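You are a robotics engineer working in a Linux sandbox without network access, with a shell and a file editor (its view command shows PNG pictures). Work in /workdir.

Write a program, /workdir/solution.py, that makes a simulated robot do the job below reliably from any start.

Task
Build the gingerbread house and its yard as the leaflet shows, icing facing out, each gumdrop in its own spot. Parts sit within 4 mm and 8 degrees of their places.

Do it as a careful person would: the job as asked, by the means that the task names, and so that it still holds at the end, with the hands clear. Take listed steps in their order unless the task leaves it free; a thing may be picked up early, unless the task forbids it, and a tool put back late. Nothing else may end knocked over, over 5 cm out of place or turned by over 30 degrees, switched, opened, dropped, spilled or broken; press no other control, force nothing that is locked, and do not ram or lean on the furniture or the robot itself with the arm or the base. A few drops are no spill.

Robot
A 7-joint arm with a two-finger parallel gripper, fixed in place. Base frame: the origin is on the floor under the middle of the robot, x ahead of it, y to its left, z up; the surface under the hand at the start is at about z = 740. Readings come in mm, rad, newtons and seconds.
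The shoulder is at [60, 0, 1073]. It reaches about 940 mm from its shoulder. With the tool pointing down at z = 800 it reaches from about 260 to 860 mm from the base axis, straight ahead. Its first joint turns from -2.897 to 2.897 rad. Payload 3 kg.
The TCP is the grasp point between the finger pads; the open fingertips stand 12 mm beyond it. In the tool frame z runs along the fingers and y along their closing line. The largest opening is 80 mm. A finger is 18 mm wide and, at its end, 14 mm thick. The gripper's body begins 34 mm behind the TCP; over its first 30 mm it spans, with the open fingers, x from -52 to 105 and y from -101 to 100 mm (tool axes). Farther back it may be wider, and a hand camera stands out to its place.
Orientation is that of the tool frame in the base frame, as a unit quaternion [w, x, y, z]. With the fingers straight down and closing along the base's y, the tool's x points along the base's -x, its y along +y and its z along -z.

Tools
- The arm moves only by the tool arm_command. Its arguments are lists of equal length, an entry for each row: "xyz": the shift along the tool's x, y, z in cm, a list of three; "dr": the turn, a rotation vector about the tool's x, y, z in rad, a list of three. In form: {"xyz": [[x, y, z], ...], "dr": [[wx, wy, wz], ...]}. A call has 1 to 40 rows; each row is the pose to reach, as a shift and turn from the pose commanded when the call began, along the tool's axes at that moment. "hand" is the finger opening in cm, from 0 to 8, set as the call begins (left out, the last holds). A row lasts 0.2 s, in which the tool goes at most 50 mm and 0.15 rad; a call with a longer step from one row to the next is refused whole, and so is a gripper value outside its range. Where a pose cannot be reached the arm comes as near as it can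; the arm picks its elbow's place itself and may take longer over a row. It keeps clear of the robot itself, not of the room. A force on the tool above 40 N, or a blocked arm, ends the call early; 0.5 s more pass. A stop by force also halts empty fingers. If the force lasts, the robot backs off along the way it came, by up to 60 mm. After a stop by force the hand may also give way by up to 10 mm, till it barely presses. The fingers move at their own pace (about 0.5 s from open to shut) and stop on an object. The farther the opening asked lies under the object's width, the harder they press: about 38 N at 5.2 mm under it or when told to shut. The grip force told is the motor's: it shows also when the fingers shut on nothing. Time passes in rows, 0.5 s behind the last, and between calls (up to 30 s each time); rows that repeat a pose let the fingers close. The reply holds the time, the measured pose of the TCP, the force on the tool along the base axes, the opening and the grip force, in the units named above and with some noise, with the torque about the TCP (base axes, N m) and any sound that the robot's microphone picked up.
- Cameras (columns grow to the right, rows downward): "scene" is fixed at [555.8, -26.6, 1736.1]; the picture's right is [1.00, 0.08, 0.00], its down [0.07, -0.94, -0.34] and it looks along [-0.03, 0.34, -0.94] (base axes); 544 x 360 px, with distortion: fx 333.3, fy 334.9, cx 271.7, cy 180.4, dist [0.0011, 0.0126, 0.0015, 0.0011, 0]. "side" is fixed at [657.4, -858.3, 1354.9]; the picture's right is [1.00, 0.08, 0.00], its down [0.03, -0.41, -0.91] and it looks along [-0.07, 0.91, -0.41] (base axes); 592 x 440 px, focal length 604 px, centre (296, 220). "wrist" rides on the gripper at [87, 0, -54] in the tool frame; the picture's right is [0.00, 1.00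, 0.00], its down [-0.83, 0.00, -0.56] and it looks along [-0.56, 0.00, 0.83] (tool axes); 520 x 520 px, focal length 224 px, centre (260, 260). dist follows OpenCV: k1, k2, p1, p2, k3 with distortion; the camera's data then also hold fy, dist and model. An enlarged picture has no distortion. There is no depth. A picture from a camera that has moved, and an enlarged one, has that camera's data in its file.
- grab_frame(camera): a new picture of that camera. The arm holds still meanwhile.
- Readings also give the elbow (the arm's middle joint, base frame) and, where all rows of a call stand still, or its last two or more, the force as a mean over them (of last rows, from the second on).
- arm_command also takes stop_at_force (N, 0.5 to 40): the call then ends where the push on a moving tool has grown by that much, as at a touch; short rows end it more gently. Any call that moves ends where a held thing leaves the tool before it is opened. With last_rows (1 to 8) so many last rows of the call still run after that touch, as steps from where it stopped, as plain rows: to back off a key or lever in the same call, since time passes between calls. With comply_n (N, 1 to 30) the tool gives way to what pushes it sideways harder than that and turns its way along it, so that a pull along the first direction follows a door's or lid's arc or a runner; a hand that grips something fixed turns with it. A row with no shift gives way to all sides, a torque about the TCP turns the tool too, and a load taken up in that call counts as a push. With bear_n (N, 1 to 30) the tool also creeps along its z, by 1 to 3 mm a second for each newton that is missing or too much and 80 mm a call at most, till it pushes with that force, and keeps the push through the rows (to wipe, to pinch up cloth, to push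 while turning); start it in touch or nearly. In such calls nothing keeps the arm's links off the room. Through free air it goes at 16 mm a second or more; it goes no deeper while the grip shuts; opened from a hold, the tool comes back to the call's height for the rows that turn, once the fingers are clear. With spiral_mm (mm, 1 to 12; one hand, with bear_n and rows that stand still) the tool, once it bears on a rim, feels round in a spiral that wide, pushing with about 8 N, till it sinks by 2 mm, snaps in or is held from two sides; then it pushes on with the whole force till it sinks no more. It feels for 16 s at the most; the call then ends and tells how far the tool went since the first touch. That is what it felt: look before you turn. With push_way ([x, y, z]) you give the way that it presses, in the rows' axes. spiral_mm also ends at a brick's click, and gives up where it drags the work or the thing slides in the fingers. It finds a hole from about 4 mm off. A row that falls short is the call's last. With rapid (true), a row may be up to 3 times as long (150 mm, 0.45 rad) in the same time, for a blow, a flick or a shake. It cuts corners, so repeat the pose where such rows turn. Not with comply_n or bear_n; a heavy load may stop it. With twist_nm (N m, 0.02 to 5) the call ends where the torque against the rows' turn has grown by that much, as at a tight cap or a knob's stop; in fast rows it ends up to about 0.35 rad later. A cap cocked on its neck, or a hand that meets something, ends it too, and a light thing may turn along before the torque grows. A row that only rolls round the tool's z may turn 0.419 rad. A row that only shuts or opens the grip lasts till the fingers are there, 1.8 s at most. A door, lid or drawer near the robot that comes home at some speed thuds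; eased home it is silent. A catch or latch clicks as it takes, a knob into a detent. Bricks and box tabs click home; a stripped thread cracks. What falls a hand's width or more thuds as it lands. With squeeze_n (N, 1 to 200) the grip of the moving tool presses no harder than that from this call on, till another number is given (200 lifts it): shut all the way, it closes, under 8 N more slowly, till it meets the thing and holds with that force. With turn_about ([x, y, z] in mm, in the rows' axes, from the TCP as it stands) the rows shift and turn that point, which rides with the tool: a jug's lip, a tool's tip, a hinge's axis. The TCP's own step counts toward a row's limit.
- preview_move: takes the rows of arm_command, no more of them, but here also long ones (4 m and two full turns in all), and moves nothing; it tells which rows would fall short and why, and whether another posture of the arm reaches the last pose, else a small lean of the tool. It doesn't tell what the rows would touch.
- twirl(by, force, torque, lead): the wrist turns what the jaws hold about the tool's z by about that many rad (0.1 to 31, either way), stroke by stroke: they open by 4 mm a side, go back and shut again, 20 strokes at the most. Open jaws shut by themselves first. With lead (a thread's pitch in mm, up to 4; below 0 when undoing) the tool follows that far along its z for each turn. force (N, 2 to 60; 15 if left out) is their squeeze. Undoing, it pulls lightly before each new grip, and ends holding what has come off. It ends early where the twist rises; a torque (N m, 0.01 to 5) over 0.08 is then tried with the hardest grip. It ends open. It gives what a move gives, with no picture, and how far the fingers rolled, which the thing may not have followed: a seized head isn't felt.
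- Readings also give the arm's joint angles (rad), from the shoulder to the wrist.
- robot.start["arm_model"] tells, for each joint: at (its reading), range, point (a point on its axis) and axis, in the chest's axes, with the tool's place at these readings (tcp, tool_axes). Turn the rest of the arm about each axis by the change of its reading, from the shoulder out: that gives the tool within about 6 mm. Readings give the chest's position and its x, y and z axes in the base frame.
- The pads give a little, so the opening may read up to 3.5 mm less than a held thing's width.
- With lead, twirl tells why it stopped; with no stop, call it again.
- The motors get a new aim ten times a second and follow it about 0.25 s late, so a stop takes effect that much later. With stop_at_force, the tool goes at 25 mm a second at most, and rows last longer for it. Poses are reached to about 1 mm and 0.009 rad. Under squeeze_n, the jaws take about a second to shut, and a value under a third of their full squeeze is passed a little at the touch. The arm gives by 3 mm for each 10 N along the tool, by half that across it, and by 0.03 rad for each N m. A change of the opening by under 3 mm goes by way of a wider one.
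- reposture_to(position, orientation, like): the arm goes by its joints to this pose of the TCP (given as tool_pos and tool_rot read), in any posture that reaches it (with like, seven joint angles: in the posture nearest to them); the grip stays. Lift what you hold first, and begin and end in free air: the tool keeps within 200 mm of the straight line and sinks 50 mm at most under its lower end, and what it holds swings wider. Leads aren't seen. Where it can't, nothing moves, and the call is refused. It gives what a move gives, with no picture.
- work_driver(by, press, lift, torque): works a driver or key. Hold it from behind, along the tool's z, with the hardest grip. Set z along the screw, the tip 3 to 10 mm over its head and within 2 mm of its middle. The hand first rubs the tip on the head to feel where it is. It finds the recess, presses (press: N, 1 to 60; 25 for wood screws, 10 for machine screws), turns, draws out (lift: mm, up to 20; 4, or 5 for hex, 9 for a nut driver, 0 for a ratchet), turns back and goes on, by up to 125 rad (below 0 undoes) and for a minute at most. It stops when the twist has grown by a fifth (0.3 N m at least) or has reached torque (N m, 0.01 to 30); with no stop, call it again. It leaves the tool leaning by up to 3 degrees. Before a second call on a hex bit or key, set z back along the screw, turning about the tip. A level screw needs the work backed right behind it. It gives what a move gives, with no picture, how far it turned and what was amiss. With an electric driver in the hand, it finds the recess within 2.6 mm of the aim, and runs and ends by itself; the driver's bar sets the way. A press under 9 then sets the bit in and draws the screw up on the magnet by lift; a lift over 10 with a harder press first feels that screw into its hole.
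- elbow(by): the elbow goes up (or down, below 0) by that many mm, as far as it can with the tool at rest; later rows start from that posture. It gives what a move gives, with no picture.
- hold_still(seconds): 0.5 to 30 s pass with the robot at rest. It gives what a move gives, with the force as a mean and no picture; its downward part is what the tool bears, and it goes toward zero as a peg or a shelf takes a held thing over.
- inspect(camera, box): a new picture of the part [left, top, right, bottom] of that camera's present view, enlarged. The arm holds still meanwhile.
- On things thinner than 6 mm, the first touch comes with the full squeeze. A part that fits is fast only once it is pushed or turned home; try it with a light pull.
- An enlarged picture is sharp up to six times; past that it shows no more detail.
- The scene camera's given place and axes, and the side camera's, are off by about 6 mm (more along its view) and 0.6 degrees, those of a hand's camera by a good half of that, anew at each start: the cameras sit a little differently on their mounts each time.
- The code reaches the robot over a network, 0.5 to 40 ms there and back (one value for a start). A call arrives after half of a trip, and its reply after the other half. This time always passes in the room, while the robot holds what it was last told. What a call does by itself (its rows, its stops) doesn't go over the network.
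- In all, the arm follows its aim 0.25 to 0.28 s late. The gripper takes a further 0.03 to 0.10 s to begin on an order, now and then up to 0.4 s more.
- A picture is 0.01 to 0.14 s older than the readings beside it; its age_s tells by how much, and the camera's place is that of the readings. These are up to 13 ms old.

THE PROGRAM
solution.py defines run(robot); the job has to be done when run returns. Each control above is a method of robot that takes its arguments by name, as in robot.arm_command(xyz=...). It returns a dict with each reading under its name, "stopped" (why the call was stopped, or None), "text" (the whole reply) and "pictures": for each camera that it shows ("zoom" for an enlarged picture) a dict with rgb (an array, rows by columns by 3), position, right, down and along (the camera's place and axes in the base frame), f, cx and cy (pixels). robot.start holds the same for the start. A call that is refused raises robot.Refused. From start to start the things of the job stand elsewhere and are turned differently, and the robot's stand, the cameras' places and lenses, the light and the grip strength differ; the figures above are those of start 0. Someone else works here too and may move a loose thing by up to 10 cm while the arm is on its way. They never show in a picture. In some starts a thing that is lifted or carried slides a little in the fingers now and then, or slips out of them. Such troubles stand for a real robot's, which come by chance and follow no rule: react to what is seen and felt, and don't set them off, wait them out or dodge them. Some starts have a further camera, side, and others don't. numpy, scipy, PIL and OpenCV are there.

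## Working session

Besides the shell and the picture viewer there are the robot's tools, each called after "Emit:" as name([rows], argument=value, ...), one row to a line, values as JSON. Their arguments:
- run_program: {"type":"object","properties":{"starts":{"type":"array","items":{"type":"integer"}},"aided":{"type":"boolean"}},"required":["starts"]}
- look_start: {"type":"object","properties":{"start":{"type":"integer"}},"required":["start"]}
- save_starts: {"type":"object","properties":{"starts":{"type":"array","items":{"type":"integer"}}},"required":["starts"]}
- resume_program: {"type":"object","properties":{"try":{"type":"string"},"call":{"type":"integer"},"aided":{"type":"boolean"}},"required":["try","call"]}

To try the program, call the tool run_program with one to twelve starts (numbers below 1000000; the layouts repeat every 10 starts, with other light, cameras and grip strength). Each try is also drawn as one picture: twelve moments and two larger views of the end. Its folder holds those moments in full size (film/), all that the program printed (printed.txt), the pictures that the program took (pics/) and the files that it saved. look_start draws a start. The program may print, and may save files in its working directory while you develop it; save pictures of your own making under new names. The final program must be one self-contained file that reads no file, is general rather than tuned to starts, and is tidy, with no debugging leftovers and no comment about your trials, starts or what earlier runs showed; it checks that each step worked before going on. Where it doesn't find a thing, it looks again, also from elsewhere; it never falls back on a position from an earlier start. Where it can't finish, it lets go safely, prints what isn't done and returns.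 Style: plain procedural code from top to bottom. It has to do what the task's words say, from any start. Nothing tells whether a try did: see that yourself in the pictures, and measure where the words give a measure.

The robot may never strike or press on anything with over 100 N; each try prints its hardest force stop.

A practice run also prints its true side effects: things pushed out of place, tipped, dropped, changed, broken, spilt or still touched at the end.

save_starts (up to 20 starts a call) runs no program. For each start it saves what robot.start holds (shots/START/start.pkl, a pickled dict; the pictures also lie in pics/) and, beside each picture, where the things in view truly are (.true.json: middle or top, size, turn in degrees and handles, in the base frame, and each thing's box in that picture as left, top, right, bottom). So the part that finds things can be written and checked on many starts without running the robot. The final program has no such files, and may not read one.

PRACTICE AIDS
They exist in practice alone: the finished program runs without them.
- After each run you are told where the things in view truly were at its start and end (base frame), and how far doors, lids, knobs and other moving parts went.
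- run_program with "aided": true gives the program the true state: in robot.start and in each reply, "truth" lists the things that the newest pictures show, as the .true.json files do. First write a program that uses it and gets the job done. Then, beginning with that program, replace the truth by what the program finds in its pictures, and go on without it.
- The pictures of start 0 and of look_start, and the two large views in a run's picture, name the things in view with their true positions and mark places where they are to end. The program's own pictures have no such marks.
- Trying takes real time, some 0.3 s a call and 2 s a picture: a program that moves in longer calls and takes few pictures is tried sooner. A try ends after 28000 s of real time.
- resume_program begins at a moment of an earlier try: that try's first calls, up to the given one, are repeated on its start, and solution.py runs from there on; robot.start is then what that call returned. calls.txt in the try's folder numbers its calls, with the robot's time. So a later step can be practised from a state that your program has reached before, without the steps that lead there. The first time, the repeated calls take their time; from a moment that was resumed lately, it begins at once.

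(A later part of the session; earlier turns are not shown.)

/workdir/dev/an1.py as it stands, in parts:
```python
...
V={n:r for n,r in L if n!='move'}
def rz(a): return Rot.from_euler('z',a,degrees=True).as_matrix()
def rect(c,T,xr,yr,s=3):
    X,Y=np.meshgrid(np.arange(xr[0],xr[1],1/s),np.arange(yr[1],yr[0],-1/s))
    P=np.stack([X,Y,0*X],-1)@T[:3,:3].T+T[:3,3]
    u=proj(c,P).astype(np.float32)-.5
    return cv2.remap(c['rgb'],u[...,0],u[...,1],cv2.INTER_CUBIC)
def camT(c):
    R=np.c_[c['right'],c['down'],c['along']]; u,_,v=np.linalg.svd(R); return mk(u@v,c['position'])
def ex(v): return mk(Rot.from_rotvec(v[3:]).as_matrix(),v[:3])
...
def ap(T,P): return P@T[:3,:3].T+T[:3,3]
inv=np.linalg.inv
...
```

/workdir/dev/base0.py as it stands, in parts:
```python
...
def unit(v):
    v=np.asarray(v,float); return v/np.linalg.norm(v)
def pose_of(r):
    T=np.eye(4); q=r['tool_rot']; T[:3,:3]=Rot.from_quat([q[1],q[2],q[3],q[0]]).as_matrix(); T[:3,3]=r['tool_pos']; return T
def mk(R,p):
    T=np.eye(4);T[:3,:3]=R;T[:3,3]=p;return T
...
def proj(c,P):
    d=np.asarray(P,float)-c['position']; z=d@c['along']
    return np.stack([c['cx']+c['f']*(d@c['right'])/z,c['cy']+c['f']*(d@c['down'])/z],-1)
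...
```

```bash
cd /workdir; cat runs/008_start3/o.txt | tr -s ' '
```

```text
far [ 0.4 -2.4 0.4] [ 4. -1. -1.] [730.4, -72.4, 950.4]
[0, 0, 0][] [ 0.4 -2. 0.5] [ 3. -3. -1.] [730.4, -72.0, 950.5]
[0, 0, 0][5] [ 0.4 -2. 0.5] [ 3. -3. -1.] [730.4, -72.0, 950.5]
[0, 0, -35][15, 8] [ 0.6 -0.5 0.6] [ 3. -3. -1.] [730.6, -70.5, 915.6]
[0, 0, 35][] [ 0.6 -0.2 1.7] [-1. -2. -1.] [730.6, -70.2, 951.7]
[0, 0, -35][15, 8] [ 0.7 -0.1 1.4] [ 0. 0. -1.] [730.7, -70.1, 916.4]
[0, 0, 35][] [ 0.9 -0.8 1. ] [-1. -2. -1.] [730.9, -70.8, 951.0]
[0, 0, -12][8] [ 0.7 -0.5 0.7] [ 0. 0. -1.] [730.7, -70.5, 938.7]
[0, 0, 12][] [ 0.3 -0.1 0.3] [-1. -2. -1.] [730.3, -70.1, 950.3]
[0, 0, -6][8] [ 0.3 0. -0.2] [ 0. 0. -1.] [730.3, -70.0, 943.8]
[0, 0, 6][] [ 0.3 0.1 -0.9] [-1. -2. -1.] [730.3, -69.9, 949.1]
[0, 0, -3][8] [ 0.3 0. -0.3] [ 0. 0. -1.] [730.3, -70.0, 946.7]
[0, 0, 3][] [ 0.3 -0.4 -0.2] [ 0. 0. -1.] [730.3, -70.4, 949.8]
[0, 0, -1.5][8] [ 0.3 -0.3 0. ] [ 0. 0. -1.] [730.3, -70.3, 948.5]
[0, 0, 1.5][] [ 0. -0.3 -0.4] [ 0. 0. -1.] [730.0, -70.3, 949.6]
[0, 0, -12][1, 8] [ 0.3 -0.2 0.9] [ 0. 0. -1.] [730.3, -70.2, 938.9]
[0, 0, 12][1] [-0.7 -0.4 0. ] [ 0. 0. -1.] [729.3, -70.4, 950.0]
[0.4, 0, 0][] [-0.1 0.4 0. ] [ 0. 0. -1.] [730.3, -69.6, 950.0]
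[0.4, 0, 0][] [-0.6 0.3 0. ] [ 0. 0. -1.] [730.2, -69.7, 950.0]
[0.4, 0, 0][] [-1. 0.3 0. ] [ 0. 0. -1.] [730.2, -69.7, 950.0]
[0.4, 0, 0][] [ 0. -0.1 0.1] [ 0. 0. -1.] [731.6, -70.1, 950.1]
[-0.4, 0, 0][] [ 0.4 -0.1 0.1] [ 0. 0. -1.] [731.6, -70.1, 950.1]
[-0.4, 0, 0][] [-0.5 0.4 0.2] [ 0. 0. -1.] [730.3, -69.6, 950.2]
[-0.4, 0, 0][] [-0.1 0.4 0.2] [ 0. 0. -1.] [730.3, -69.6, 950.2]
[-0.4, 0, 0][] [0.3 0.4 0.2] [ 0. 0. -1.] [730.3, -69.6, 950.2]
[0, 0.4, 0][] [0.3 0. 0.2] [ 0. 0. -1.] [730.3, -69.6, 950.2]
[0, 0.4, 0][] [ 0.3 -0.4 0.2] [ 0. 0. -1.] [730.3, -69.6, 950.2]
[0, 0.4, 0][] [ 0.3 -0.8 0.2] [ 0. 0. -1.] [730.3, -69.6, 950.2]
[0, 0.4, 0][] [ 0. -0.4 0. ] [ 0. 0. -1.] [730.0, -68.8, 950.0]
[0, -0.4, 0][] [ 0. -0.1 0. ] [ 0. 0. -1.] [730.0, -68.9, 950.0]
[0, -0.4, 0][] [ 0.5 -0.4 0.1] [ 0. 0. -1.] [730.5, -69.6, 950.1]
[0, -0.4, 0][] [0.5 0.1 0.1] [ 0. 0. -1.] [730.5, -69.5, 950.1]
[0, -0.4, 0][] [-0.1 -0.9 -0.1] [ 0. 0. -1.] [729.9, -70.9, 949.9]
far [-1.4 1.6 0.5] [ 3. -3. -1.] [298.6, 401.6, 950.5]
[0, 0, 0][] [-1.1 1.3 0.6] [ 3. -3. -1.] [298.9, 401.3, 950.6]
[0, 0, 0][5] [-1.1 1.3 0.6] [ 3. -3. -1.] [298.9, 401.3, 950.6]
[0, 0, -35][15, 8] [-0.9 0.3 0.6] [ 2. -1. -3.] [299.1, 400.3, 915.6]
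[0, 0, 35][] [0.1 1.6 0. ] [ 2. -1. -1.] [300.1, 401.6, 950.0]
[0, 0, -35][15, 8] [-1.5 0.1 0. ] [ 2. -1. -1.] [298.5, 400.1, 915.0]
[0, 0, 35][] [-1.9 1. -0.8] [ 2. -1. -1.] [298.1, 401.0, 949.2]
[0, 0, -12][8] [-1. 0.2 -0.1] [ 2. -1. -3.] [299.0, 400.2, 937.9]
[0, 0, 12][] [-0.9 0.1 0.9] [ 2. -1. -1.] [299.1, 400.1, 950.9]
[0, 0, -6][8] [-1.1 0.3 0.4] [ 3. -3. -3.] [298.9, 400.3, 944.4]
[0, 0, 6][] [-1.2 0.1 0.3] [ 3. -3. -3.] [298.8, 400.1, 950.3]
[0, 0, -3][8] [-0.5 -0.7 0.2] [ 3. -3. -3.] [299.5, 399.3, 947.2]
[0, 0, 3][] [ 0.3 -0.2 -0.7] [ 3. -3. -3.] [300.3, 399.8, 949.3]
[0, 0, -1.5][8] [-0.4 0.2 0.3] [ 2. -1. -1.] [299.6, 400.2, 948.8]
[0, 0, 1.5][] [ 0.2 -0.6 -0.3] [ 2. -1. -3.] [300.2, 399.4, 949.7]
[0, 0, -12][1, 8] [ 0.2 -0.5 0.4] [ 2. -1. -3.] [300.2, 399.5, 938.4]
[0, 0, 12][1] [ 1.2 0.5 -0.2] [ 2. -1. -3.] [301.2, 400.5, 949.8]
[0.4, 0, 0][] [ 0.7 0.5 -0.3] [ 2. -1. -3.] [301.1, 400.5, 949.7]
[0.4, 0, 0][] [ 0. -0.3 -0.4] [ 2. -1. -3.] [300.8, 399.7, 949.6]
[0.4, 0, 0][] [-0.4 -0.3 -0.4] [ 2. -1. -3.] [300.8, 399.7, 949.6]
[0.4, 0, 0][] [0. 0. 0.7] [ 2. -1. -3.] [301.6, 400.0, 950.7]
[-0.4, 0, 0][] [ 0.2 -0.2 0. ] [ 2. -1. -3.] [301.4, 399.8, 950.0]
[-0.4, 0, 0][] [-0.2 -0.8 0.3] [ 2. -1. -3.] [300.6, 399.2, 950.3]
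[-0.4, 0, 0][] [ 0.2 -0.8 0.3] [ 2. -1. -3.] [300.6, 399.2, 950.3]
[-0.4, 0, 0][] [ 0.6 -0.7 0.3] [ 2. -1. -3.] [300.6, 399.3, 950.3]
[0, 0.4, 0][] [ 0. -0.2 0. ] [ 2. -1. -1.] [300.0, 400.2, 950.0]
[0, 0.4, 0][] [ 0. -0.6 0. ] [ 2. -1. -3.] [300.0, 400.2, 950.0]
[0, 0.4, 0][] [ 0. -1. 0.] [ 2. -1. -3.] [300.0, 400.2, 950.0]
[0, 0.4, 0][] [-0.4 -0.7 0.1] [ 2. -1. -1.] [299.6, 400.9, 950.1]
[0, -0.4, 0][] [-0.3 -0.3 0.1] [ 3. -3. -3.] [299.7, 400.9, 950.1]
[0, -0.4, 0][] [ 0.1 -0.6 0.1] [ 3. -3. -3.] [300.1, 400.2, 950.1]
[0, -0.4, 0][] [ 0.1 -0.2 0.1] [ 3. -3. -3.] [300.1, 400.2, 950.1]
[0, -0.4, 0][] [0.1 0.2 0.1] [ 3. -3. -3.] [300.1, 400.2, 950.1]
```

```bash
cd /workdir
cat > /tmp/b.py <<'E'
exec(open('dev/an1.py').read())
for i in range(20):
    s=pickle.load(open(f'shots/{i}/start.pkl','rb'));c=s['pictures']['wrist'];X=inv(pose_of(s))@camT(c)
    d=s['pictures']['scene']
    print(i,X[:3,3],X[:3,2],c['f'],c['cx'],c.get('dist'),d['f'],d.get('model'),d.get('dist',[0])[0],s['chest position'],s['arm_model']['point'][0][0])
X=ex(np.array([2.73,2.93,-1.89,-1.91e-3,2.55e-3,-2.85e-3]))
def fix(c):
    T=camT(c)@X; return dict(c,position=T[:3,3],right=T[:3,0],down=T[:3,1],along=T[:3,2])
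import json
A={}
for i in range(10):
    T={}
    for c in ['scene','wrist','side']:
        for t in json.load(open(f'shots/{i}/pics/000_{c}.true.json'))['things']: T[(t['name'],tuple(t['centre']))]=t
    F=[t for k,t in T.items() if 'fence' in k[0]];o=np.mean([f['centre'] for f in F],0)
    for k,t in T.items():
        if k[0][:3] in('fen','doo','pep','for','poi'):
            p=(t['centre']-o)@rz(F[0]['yaw']);A.setdefault((k[0],p[0]>25),[]).append(p[:2])
for k in A: print(k,np.mean(A[k],0),np.std(A[k],0))
for nms,T,W,H in ((('yr180','yr130','yr220'),mk(rz(-50),[805.5,185,756]),110,110),(('hr180','hr138','hr228'),mk(rz(-42),[382.8,488.5,756]),100,170))):
  for nm in nms:
    im=rect(fix(V[nm]['pictures']['zoom']),T,(-W,W),(-H,H),4).astype(float)+3
    m=(im[...,0]/im[...,1]>1.2)&(im[...,0]/im[...,1]<1.6)&(im[...,1]>50)
    gx=np.diff(m.sum(0));gy=np.diff(m.sum(1))
    print(nm,(gx.argmax()+.5)/4-W,(gx.argmin()+.5)/4-W,H-(gy.argmax()+.5)/4,H-(gy.argmin()+.5)/4)
c=fix(V['leaf']['pictures']['zoom'])
A=np.array([527,730,746.]);Bq=np.array([794,405,751.]);Cq=np.array([908,498,1012.])
x=unit((Bq-A)*[1,1,0]);y=unit(Cq-Bq-x*((Cq-Bq)@x))
im=rect(c,mk(np.c_[x,y,np.cross(x,y)],(A+Bq)/2),(-240,240),(-30,330),1.5);im[::15,::15]=255
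b=rect(fix(V['hr138']['pictures']['zoom']),mk(rz(-42),[382.8,488.5,756]),(-100,100),(-180,180),1.5)
b2=rect(fix(V['hr228']['pictures']['zoom']),mk(rz(-42),[382.8,488.5,756]),(-100,100),(-180,180),1.5)
cv2.imwrite('v/m.png',np.hstack([im,b,b2])[...,::-1])
E
python3 /tmp/b.py | tr -s ' '
```

```text
  File "/tmp/b.py", line 20
    for nms,T,W,H in ((('yr180','yr130','yr220'),mk(rz(-50),[805.5,185,756]),110,110),(('hr180','hr138','hr228'),mk(rz(-42),[382.8,488.5,756]),100,170))):
                                                                                                                                                        ^
SyntaxError: unmatched ')'
```

View /workdir/v/m.png

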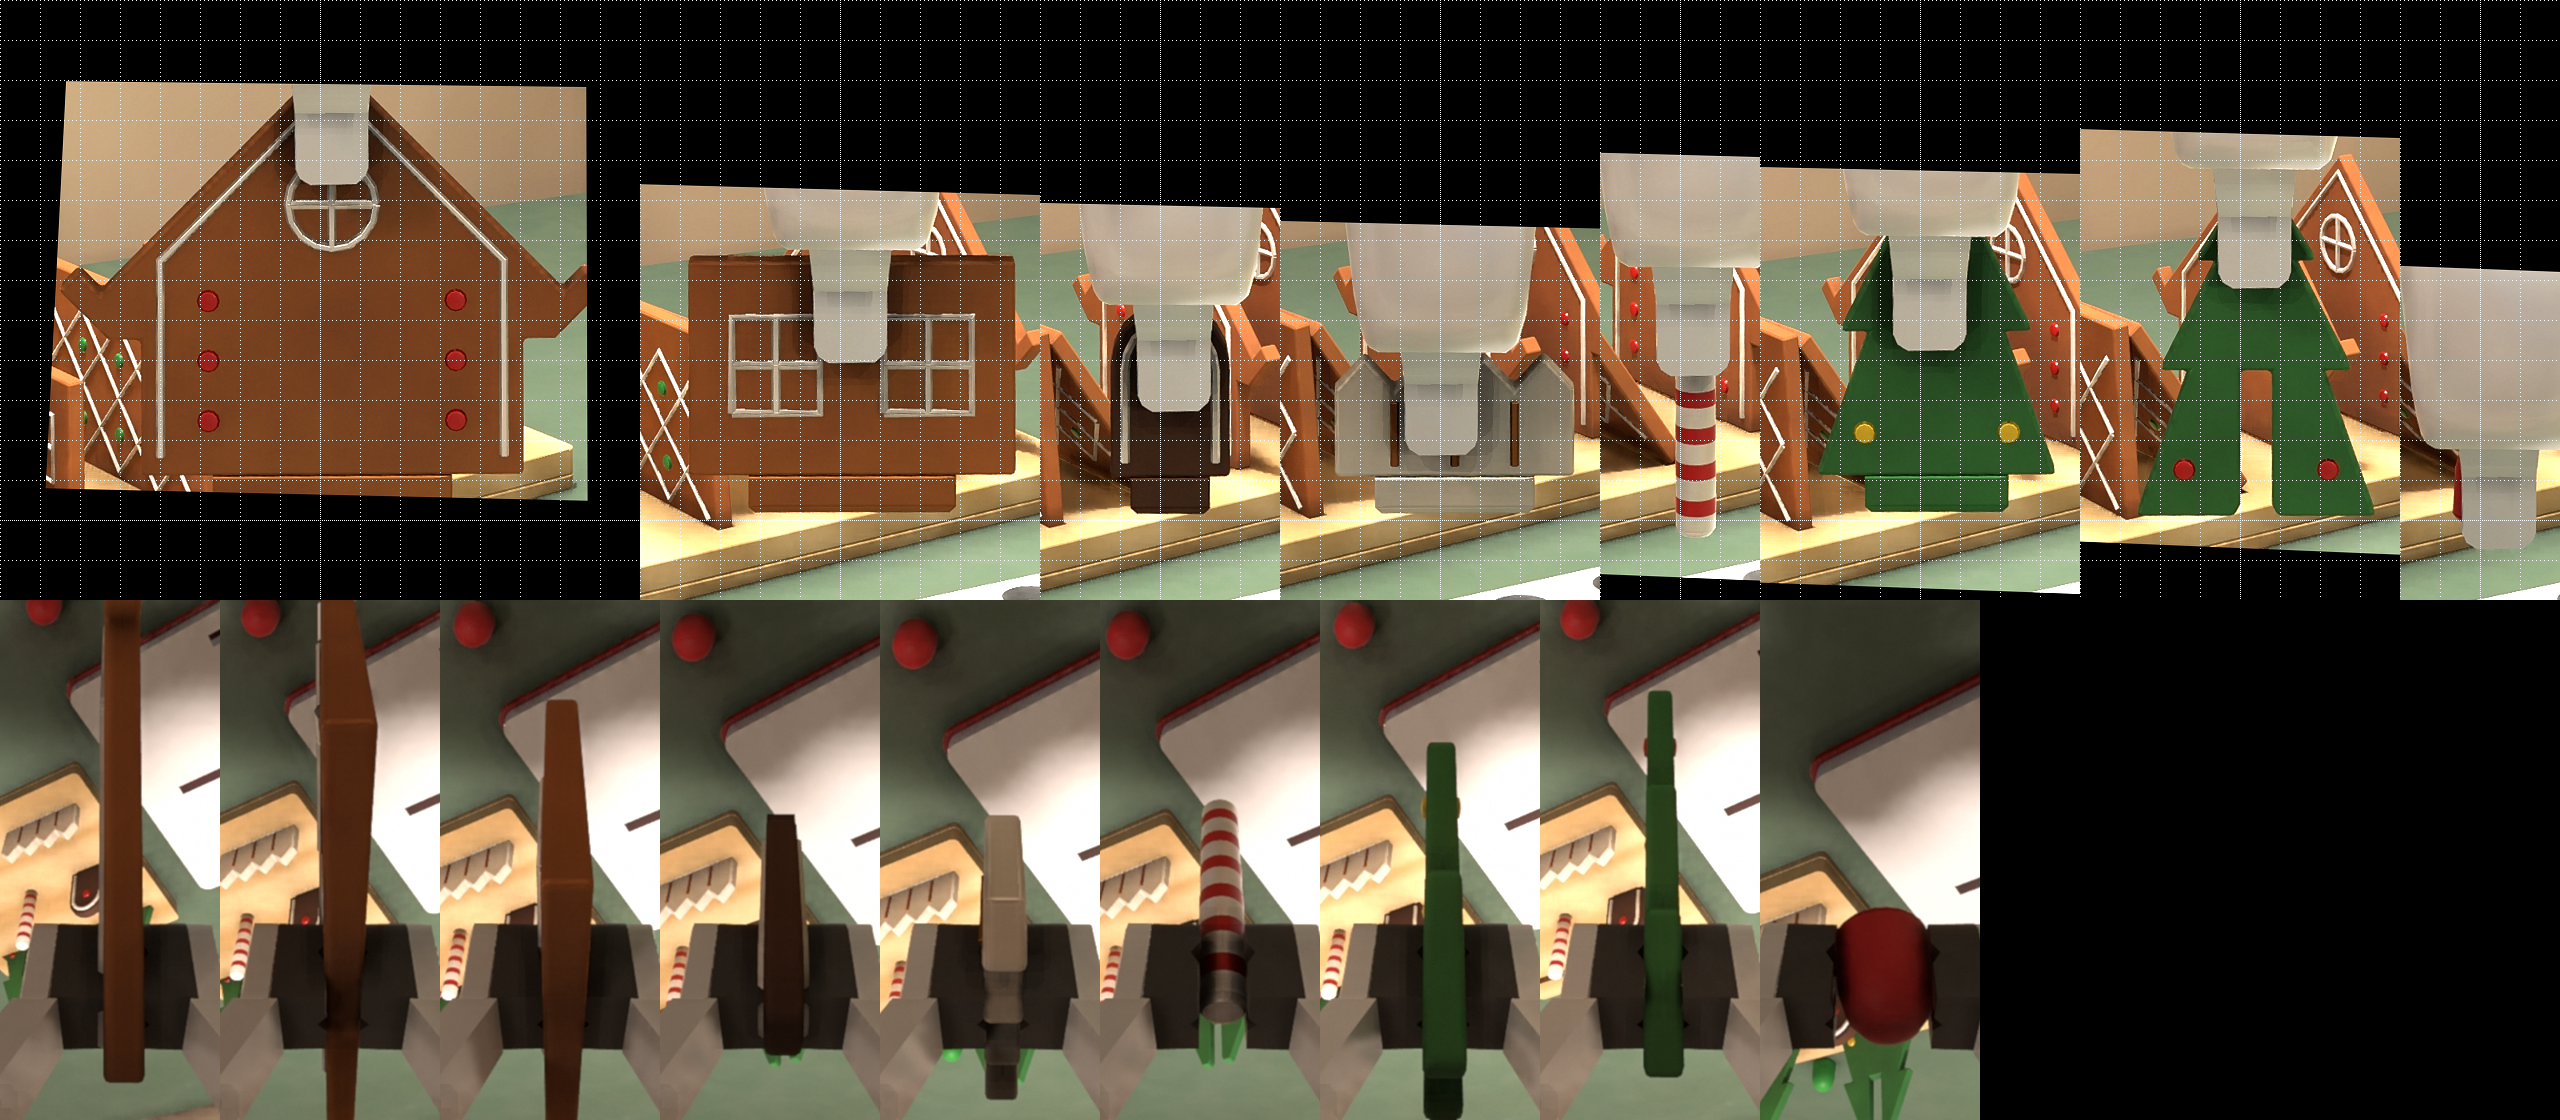

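```bash
cd /workdir; rm v/m.png; sed -i 's/100,170))):/100,170)):/' /tmp/b.py; python3 /tmp/b.py | tr -s ' '
```

```text
0 [ 86.1 0.4 -53.4] [-0.56 0. 0.83] 224.1 260.0 None 333.3 radial 0.0011 [-0.0, 0.1, 1073.1] 60.0
1 [ 86.1 0.2 -53.4] [-0.56 -0. 0.83] 224.1 260.0 None 448.0 radial 0.0011 [0.1, 0.2, 1072.9] 60.0
2 [ 86.4 -0.5 -53.5] [-0.56 0. 0.83] 224.1 260.0 None 378.3 radial 0.0011 [0.0, 0.0, 1073.1] 60.0
3 [ 86.5 0.5 -53.6] [-0.56 0. 0.83] 224.1 260.0 None 459.5 radial 0.0011 [-0.1, 0.2, 1073.0] 60.0
4 [ 87. 0.3 -53.3] [-0.56 0. 0.83] 224.1 260.0 None 392.4 radial 0.0011 [0.1, -0.0, 1072.9] 60.0
5 [ 86.1 -0.4 -53.4] [-0.56 0. 0.83] 224.1 260.0 None 478.9 radial 0.0011 [-0.1, -0.2, 1072.9] 60.0
6 [ 86.3 0. -53.4] [-0.56 -0. 0.83] 224.1 260.0 None 467.3 radial 0.0011 [0.1, 0.2, 1073.0] 60.0
7 [ 86.8 -0.7 -53.5] [-0.56 0. 0.83] 224.1 260.0 None 478.9 radial 0.0011 [0.0, -0.0, 1073.0] 60.0
8 [ 85. 0.1 -51.7] [-0.56 -0. 0.83] 224.1 260.0 None 360.5 radial 0.0011 [-0.1, 0.0, 1073.0] 60.0
9 [ 86. 0.2 -53.3] [-0.56 -0. 0.83] 224.1 260.0 None 440.0 radial 0.0011 [0.1, -0.1, 1073.0] 60.0
10 [ 86.2 0.3 -53.5] [-0.56 -0. 0.83] 224.1 260.0 None 417.4 radial 0.0011 [-0.0, -0.1, 1072.8] 60.0
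11 [ 86.4 -0.7 -53.6] [-0.56 -0. 0.83] 224.1 260.0 None 423.2 radial 0.0011 [0.0, -0.1, 1073.1] 60.0
12 [ 86. 0.4 -53.3] [-0.56 -0. 0.83] 224.1 260.0 None 469.9 radial 0.0011 [-0.1, 0.0, 1073.0] 60.0
13 [ 86.9 -0.2 -52.5] [-0.56 0. 0.83] 224.1 260.0 None 419.5 radial 0.0011 [0.0, 0.1, 1072.9] 60.0
14 [ 86. -0.1 -53.6] [-0.56 0. 0.83] 224.1 260.0 None 397.0 radial 0.0011 [-0.1, 0.1, 1073.1] 60.0
15 [ 86.41 -0.5 -53.13] [-0.56 -0. 0.83] 224.1 260.0 None 410.7 radial 0.0011 [0.0, 0.0, 1073.0] 60.0
16 [ 86. -0.3 -53.7] [-0.56 0. 0.83] 224.1 260.0 None 457.7 radial 0.0011 [-0.0, -0.1, 1073.1] 60.0
17 [ 86.3 -0.2 -53.3] [-0.56 -0. 0.83] 224.1 260.0 None 478.9 radial 0.0011 [-0.0, -0.1, 1073.0] 60.0
18 [ 86.1 0.2 -53.8] [-0.56 0. 0.83] 224.1 260.0 None 391.6 radial 0.0011 [0.1, 0.0, 1073.2] 60.0
19 [ 87.1 0.4 -53.3] [-0.56 -0. 0.83] 224.1 260.0 None 437.9 radial 0.0011 [-0.0, -0.0, 1073.0] 60.0
('fence cookie', np.False_) [-44.93 0.07] [0.12 0.26]
('peppermint stick', np.False_) [ 5.19 60.04] [0.53 0.32]
('fence cookie', np.True_) [44.93 -0.07] [0.12 0.26]
('peppermint stick', np.True_) [54.98 59.91] [0.43 0.48]
('door cookie', np.False_) [-50.04 60.12] [0.53 0.46]
('forked tree cookie', np.False_) [-44.82 119.86] [0.76 0.48]
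('pointed tree cookie', np.True_) [ 45.23 119.96] [0.75 0.46]
yr180 -87.125 87.375 85.375 -83.375
yr130 -87.625 87.375 85.375 -83.375
yr220 -87.625 86.875 85.375 -83.625
hr180 -74.625 74.375 -81.875 -140.125
hr138 -74.625 74.125 -148.125 -149.125
hr228 -74.125 74.125 -77.625 -8.625
```

View /workdir/v/m.png

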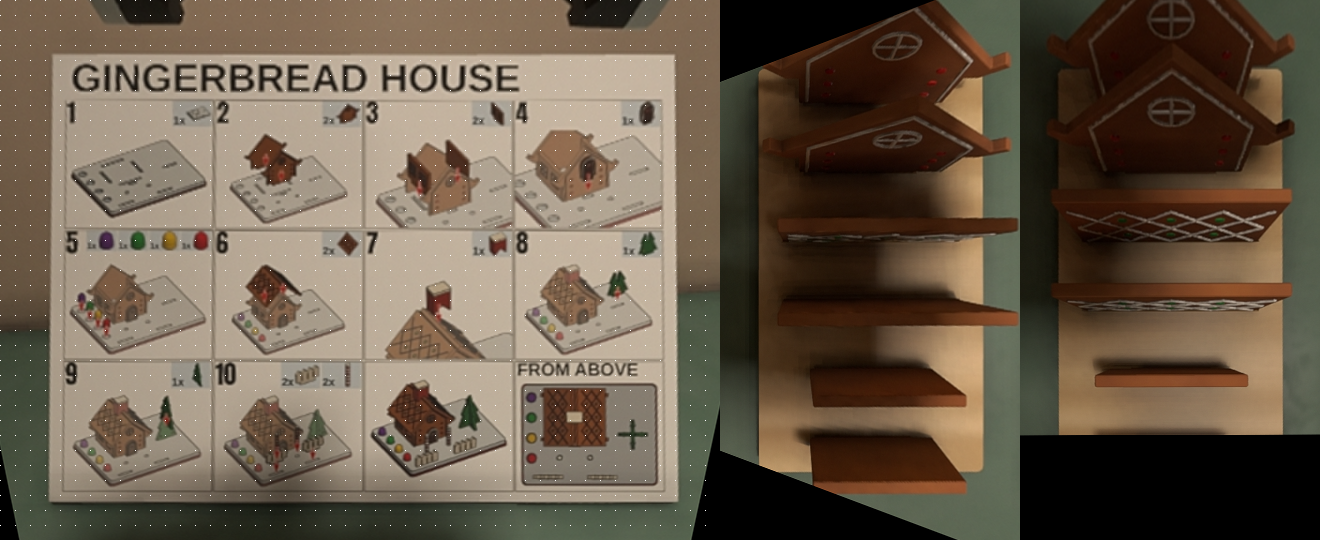

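Emit:
save_starts(starts=[20,21,22,23,24,25,26,27,28,29,30,31,32,33,34,35,36,37,38,39])

```text
shots/20: start.pkl, pics/000_scene.true.json, pics/000_wrist.true.json, pics/000_side.true.json
shots/21: start.pkl, pics/000_scene.true.json, pics/000_wrist.true.json, pics/000_side.true.json
shots/22: start.pkl, pics/000_scene.true.json, pics/000_wrist.true.json, pics/000_side.true.json
shots/23: start.pkl, pics/000_scene.true.json, pics/000_wrist.true.json, pics/000_side.true.json
shots/24: start.pkl, pics/000_scene.true.json, pics/000_wrist.true.json, pics/000_side.true.json
shots/25: start.pkl, pics/000_scene.true.json, pics/000_wrist.true.json, pics/000_side.true.json
shots/26: start.pkl, pics/000_scene.true.json, pics/000_wrist.true.json, pics/000_side.true.json
shots/27: start.pkl, pics/000_scene.true.json, pics/000_wrist.true.json, pics/000_side.true.json
shots/28: start.pkl, pics/000_scene.true.json, pics/000_wrist.true.json, pics/000_side.true.json
shots/29: start.pkl, pics/000_scene.true.json, pics/000_wrist.true.json, pics/000_side.true.json
shots/30: start.pkl, pics/000_scene.true.json, pics/000_wrist.true.json, pics/000_side.true.json
shots/31: start.pkl, pics/000_scene.true.json, pics/000_wrist.true.json, pics/000_side.true.json
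shots/32: start.pkl, pics/000_scene.true.json, pics/000_wrist.true.json, pics/000_side.true.json
shots/33: start.pkl, pics/000_scene.true.json, pics/000_wrist.true.json, pics/000_side.true.json
shots/34: start.pkl, pics/000_scene.true.json, pics/000_wrist.true.json, pics/000_side.true.json
shots/35: start.pkl, pics/000_scene.true.json, pics/000_wrist.true.json, pics/000_side.true.json
shots/36: start.pkl, pics/000_scene.true.json, pics/000_wrist.true.json, pics/000_side.true.json
shots/37: start.pkl, pics/000_scene.true.json, pics/000_wrist.true.json, pics/000_side.true.json
shots/38: start.pkl, pics/000_scene.true.json, pics/000_wrist.true.json, pics/000_side.true.json
shots/39: start.pkl, pics/000_scene.true.json, pics/000_wrist.true.json, pics/000_side.true.json
```

```bash
cd /workdir; cat > dev/truth.py <<'E'
import json,numpy as np
from scipy.spatial.transform import Rotation as _R
def _f(p,yaw,z):
    T=np.eye(4);T[:3,:3]=_R.from_euler('z',yaw,degrees=True).as_matrix();T[:3,3]=[p[0],p[1],z];return T
def truth(i):
    T={}
    for c in ['scene','wrist','side']:
        for t in json.load(open(f'/workdir/shots/{i%10}/pics/000_{c}.true.json'))['things']: T[(t['name'],tuple(t['centre']))]=t
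    g=lambda *s:[t for k,t in T.items() if k[0][:3] in s]
    m=lambda l,z:_f(np.mean([t['centre'] for t in l],0),l[0]['yaw'],z)
    return {'board':m(g('sno'),756),'house rack':m(g('gab','roo','sid'),756),'yard rack':m(g('fen','for','poi'),756),'chimney':m(g('can'),740),'red gumdrop':m(g('red'),740)}
E
cat > /tmp/b.py <<'E'
exec(open('dev/an1.py').read());exec(open('dev/truth.py').read())
import os
A={}
for i in range(40):
    s=pickle.load(open(f'shots/{i}/start.pkl','rb'));t=truth(i)
    if 'side' not in s['pictures']: print('noside',i)
    for cn in ('scene','wrist'):
        c=s['pictures'][cn];Lg=np.log(cv2.GaussianBlur(c['rgb'].astype(np.float32),(0,0),.7)+4)
        F=np.dstack([Lg[...,0]-Lg[...,1],Lg[...,2]-Lg[...,1],Lg[...,1]])
        G=cv2.blur(F,(5,5)).reshape(-1,3);G=G[G[:,2]>np.log(40)];g=-(G[:,0]*.62+G[:,1]*.38)
        ref=np.median(G[g>np.percentile(g,80)],0)
        A.setdefault('ref',[]).append(ref)
        for k,(b,p) in dict(board=('board',[90,60,0]),wood=('yard rack',[0,-30,0]),brown=('house rack',[0,23,71]),tree=('yard rack',[45,60,45]),red=('red gumdrop',[0,0,12]),cream=('chimney',[0,0,41]),table=('red gumdrop',[25,25,0]),table2=('house rack',[-110,0,-16])).items():
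            u=proj(c,ap(t[b],np.array(p,float))).astype(int)
            if 0<=u[0]<F.shape[1] and 0<=u[1]<(320 if cn=='wrist' else 360): A.setdefault(k,[]).append(F[u[1],u[0]]-ref)
        if i%10==0:
          c0=pickle.load(open('shots/0/start.pkl','rb'))['pictures']['scene']
          for k,(u,z) in dict(green=((289.5,288),752),yellow=((335.5,274),752),purple=((351.5,292.5),752),floor=((225,290),700),paper=((372,106),880)).items():
            d=c0['along']+c0['right']*(u[0]-c0['cx'])/c0['f']+c0['down']*(u[1]-c0['cy'])/c0['f'];P=c0['position']+d*(z-c0['position'][2])/d[2]
            u=proj(c,P).astype(int)
            if 5<=u[0]<F.shape[1]-5 and 5<=u[1]<(320 if cn=='wrist' else 355):
                w=(F[u[1]-5:u[1]+6,u[0]-5:u[0]+6]-ref).reshape(-1,3)
                A.setdefault(k,[]).append(np.median(w,0) if z!=752 else w[np.argsort(-np.hypot(w[:,0],w[:,1]))[:6]].mean(0))
for k,v in A.items(): print(k,len(v),*np.percentile(v,[8,25,50,75,92],axis=0).T)
E
python3 /tmp/b.py | tr -s ' '
```

```text
ref 80 [-0.18 -0.15 -0.13 -0.11 -0.08] [-0.24 -0.23 -0.2 -0.18 -0.16] [4.39 4.47 4.54 4.62 4.71]
board 73 [0.15 0.16 0.16 0.17 0.19] [0.13 0.16 0.17 0.17 0.18] [0.28 0.71 0.77 0.83 0.89]
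wood 54 [0.31 0.32 0.33 0.34 0.35] [-0.19 -0.16 -0.13 -0.11 -0.09] [0.41 0.44 0.52 0.56 0.63]
brown 57 [0.35 0.42 0.53 0.64 0.78] [-0.51 -0.27 -0.2 -0.13 -0.08] [-0.83 -0.48 -0.14 0.04 0.17]
tree 44 [-0.35 -0.27 -0.16 -0.01 0.26] [-0.52 -0.48 -0.43 -0.14 -0.01] [-0.39 -0.26 -0.05 0.08 0.34]
red 58 [0.06 0.27 1.07 1.28 1.52] [0.04 0.07 0.13 0.17 0.2 ] [-1.11 -0.66 -0.47 -0.22 0.13]
cream 62 [0.07 0.19 0.21 0.23 0.24] [0.02 0.05 0.06 0.08 0.09] [0.02 0.64 0.72 0.76 0.83]
table 61 [-0.01 0.01 0.02 0.04 0.06] [-0. 0.01 0.03 0.04 0.06] [0.01 0.04 0.12 0.19 0.28]
table2 55 [-0.01 0. 0.02 0.03 0.1 ] [-0.04 -0. 0.01 0.02 0.03] [-0.51 -0.18 0.02 0.09 0.17]
green 7 [-0.81 -0.79 -0.68 -0.61 -0.54] [-0.7 -0.68 -0.59 -0.53 -0.47] [-0.29 -0.19 -0.04 0.1 0.22]
yellow 4 [0.31 0.33 0.34 0.35 0.37] [-1.25 -1.22 -1.06 -0.87 -0.8 ] [0.25 0.3 0.37 0.42 0.43]
purple 4 [0.5 0.56 0.64 0.71 0.72] [0.65 0.74 0.83 0.88 0.9 ] [-0.77 -0.76 -0.67 -0.55 -0.5 ]
floor 8 [0.19 0.26 0.32 0.34 0.36] [-0.13 -0.09 -0.04 0.03 0.16] [-0.27 0.09 0.28 0.37 0.57]
paper 4 [0.2 0.2 0.21 0.21 0.21] [0.1 0.11 0.11 0.11 0.11] [0.5 0.6 0.67 0.7 0.71]
```

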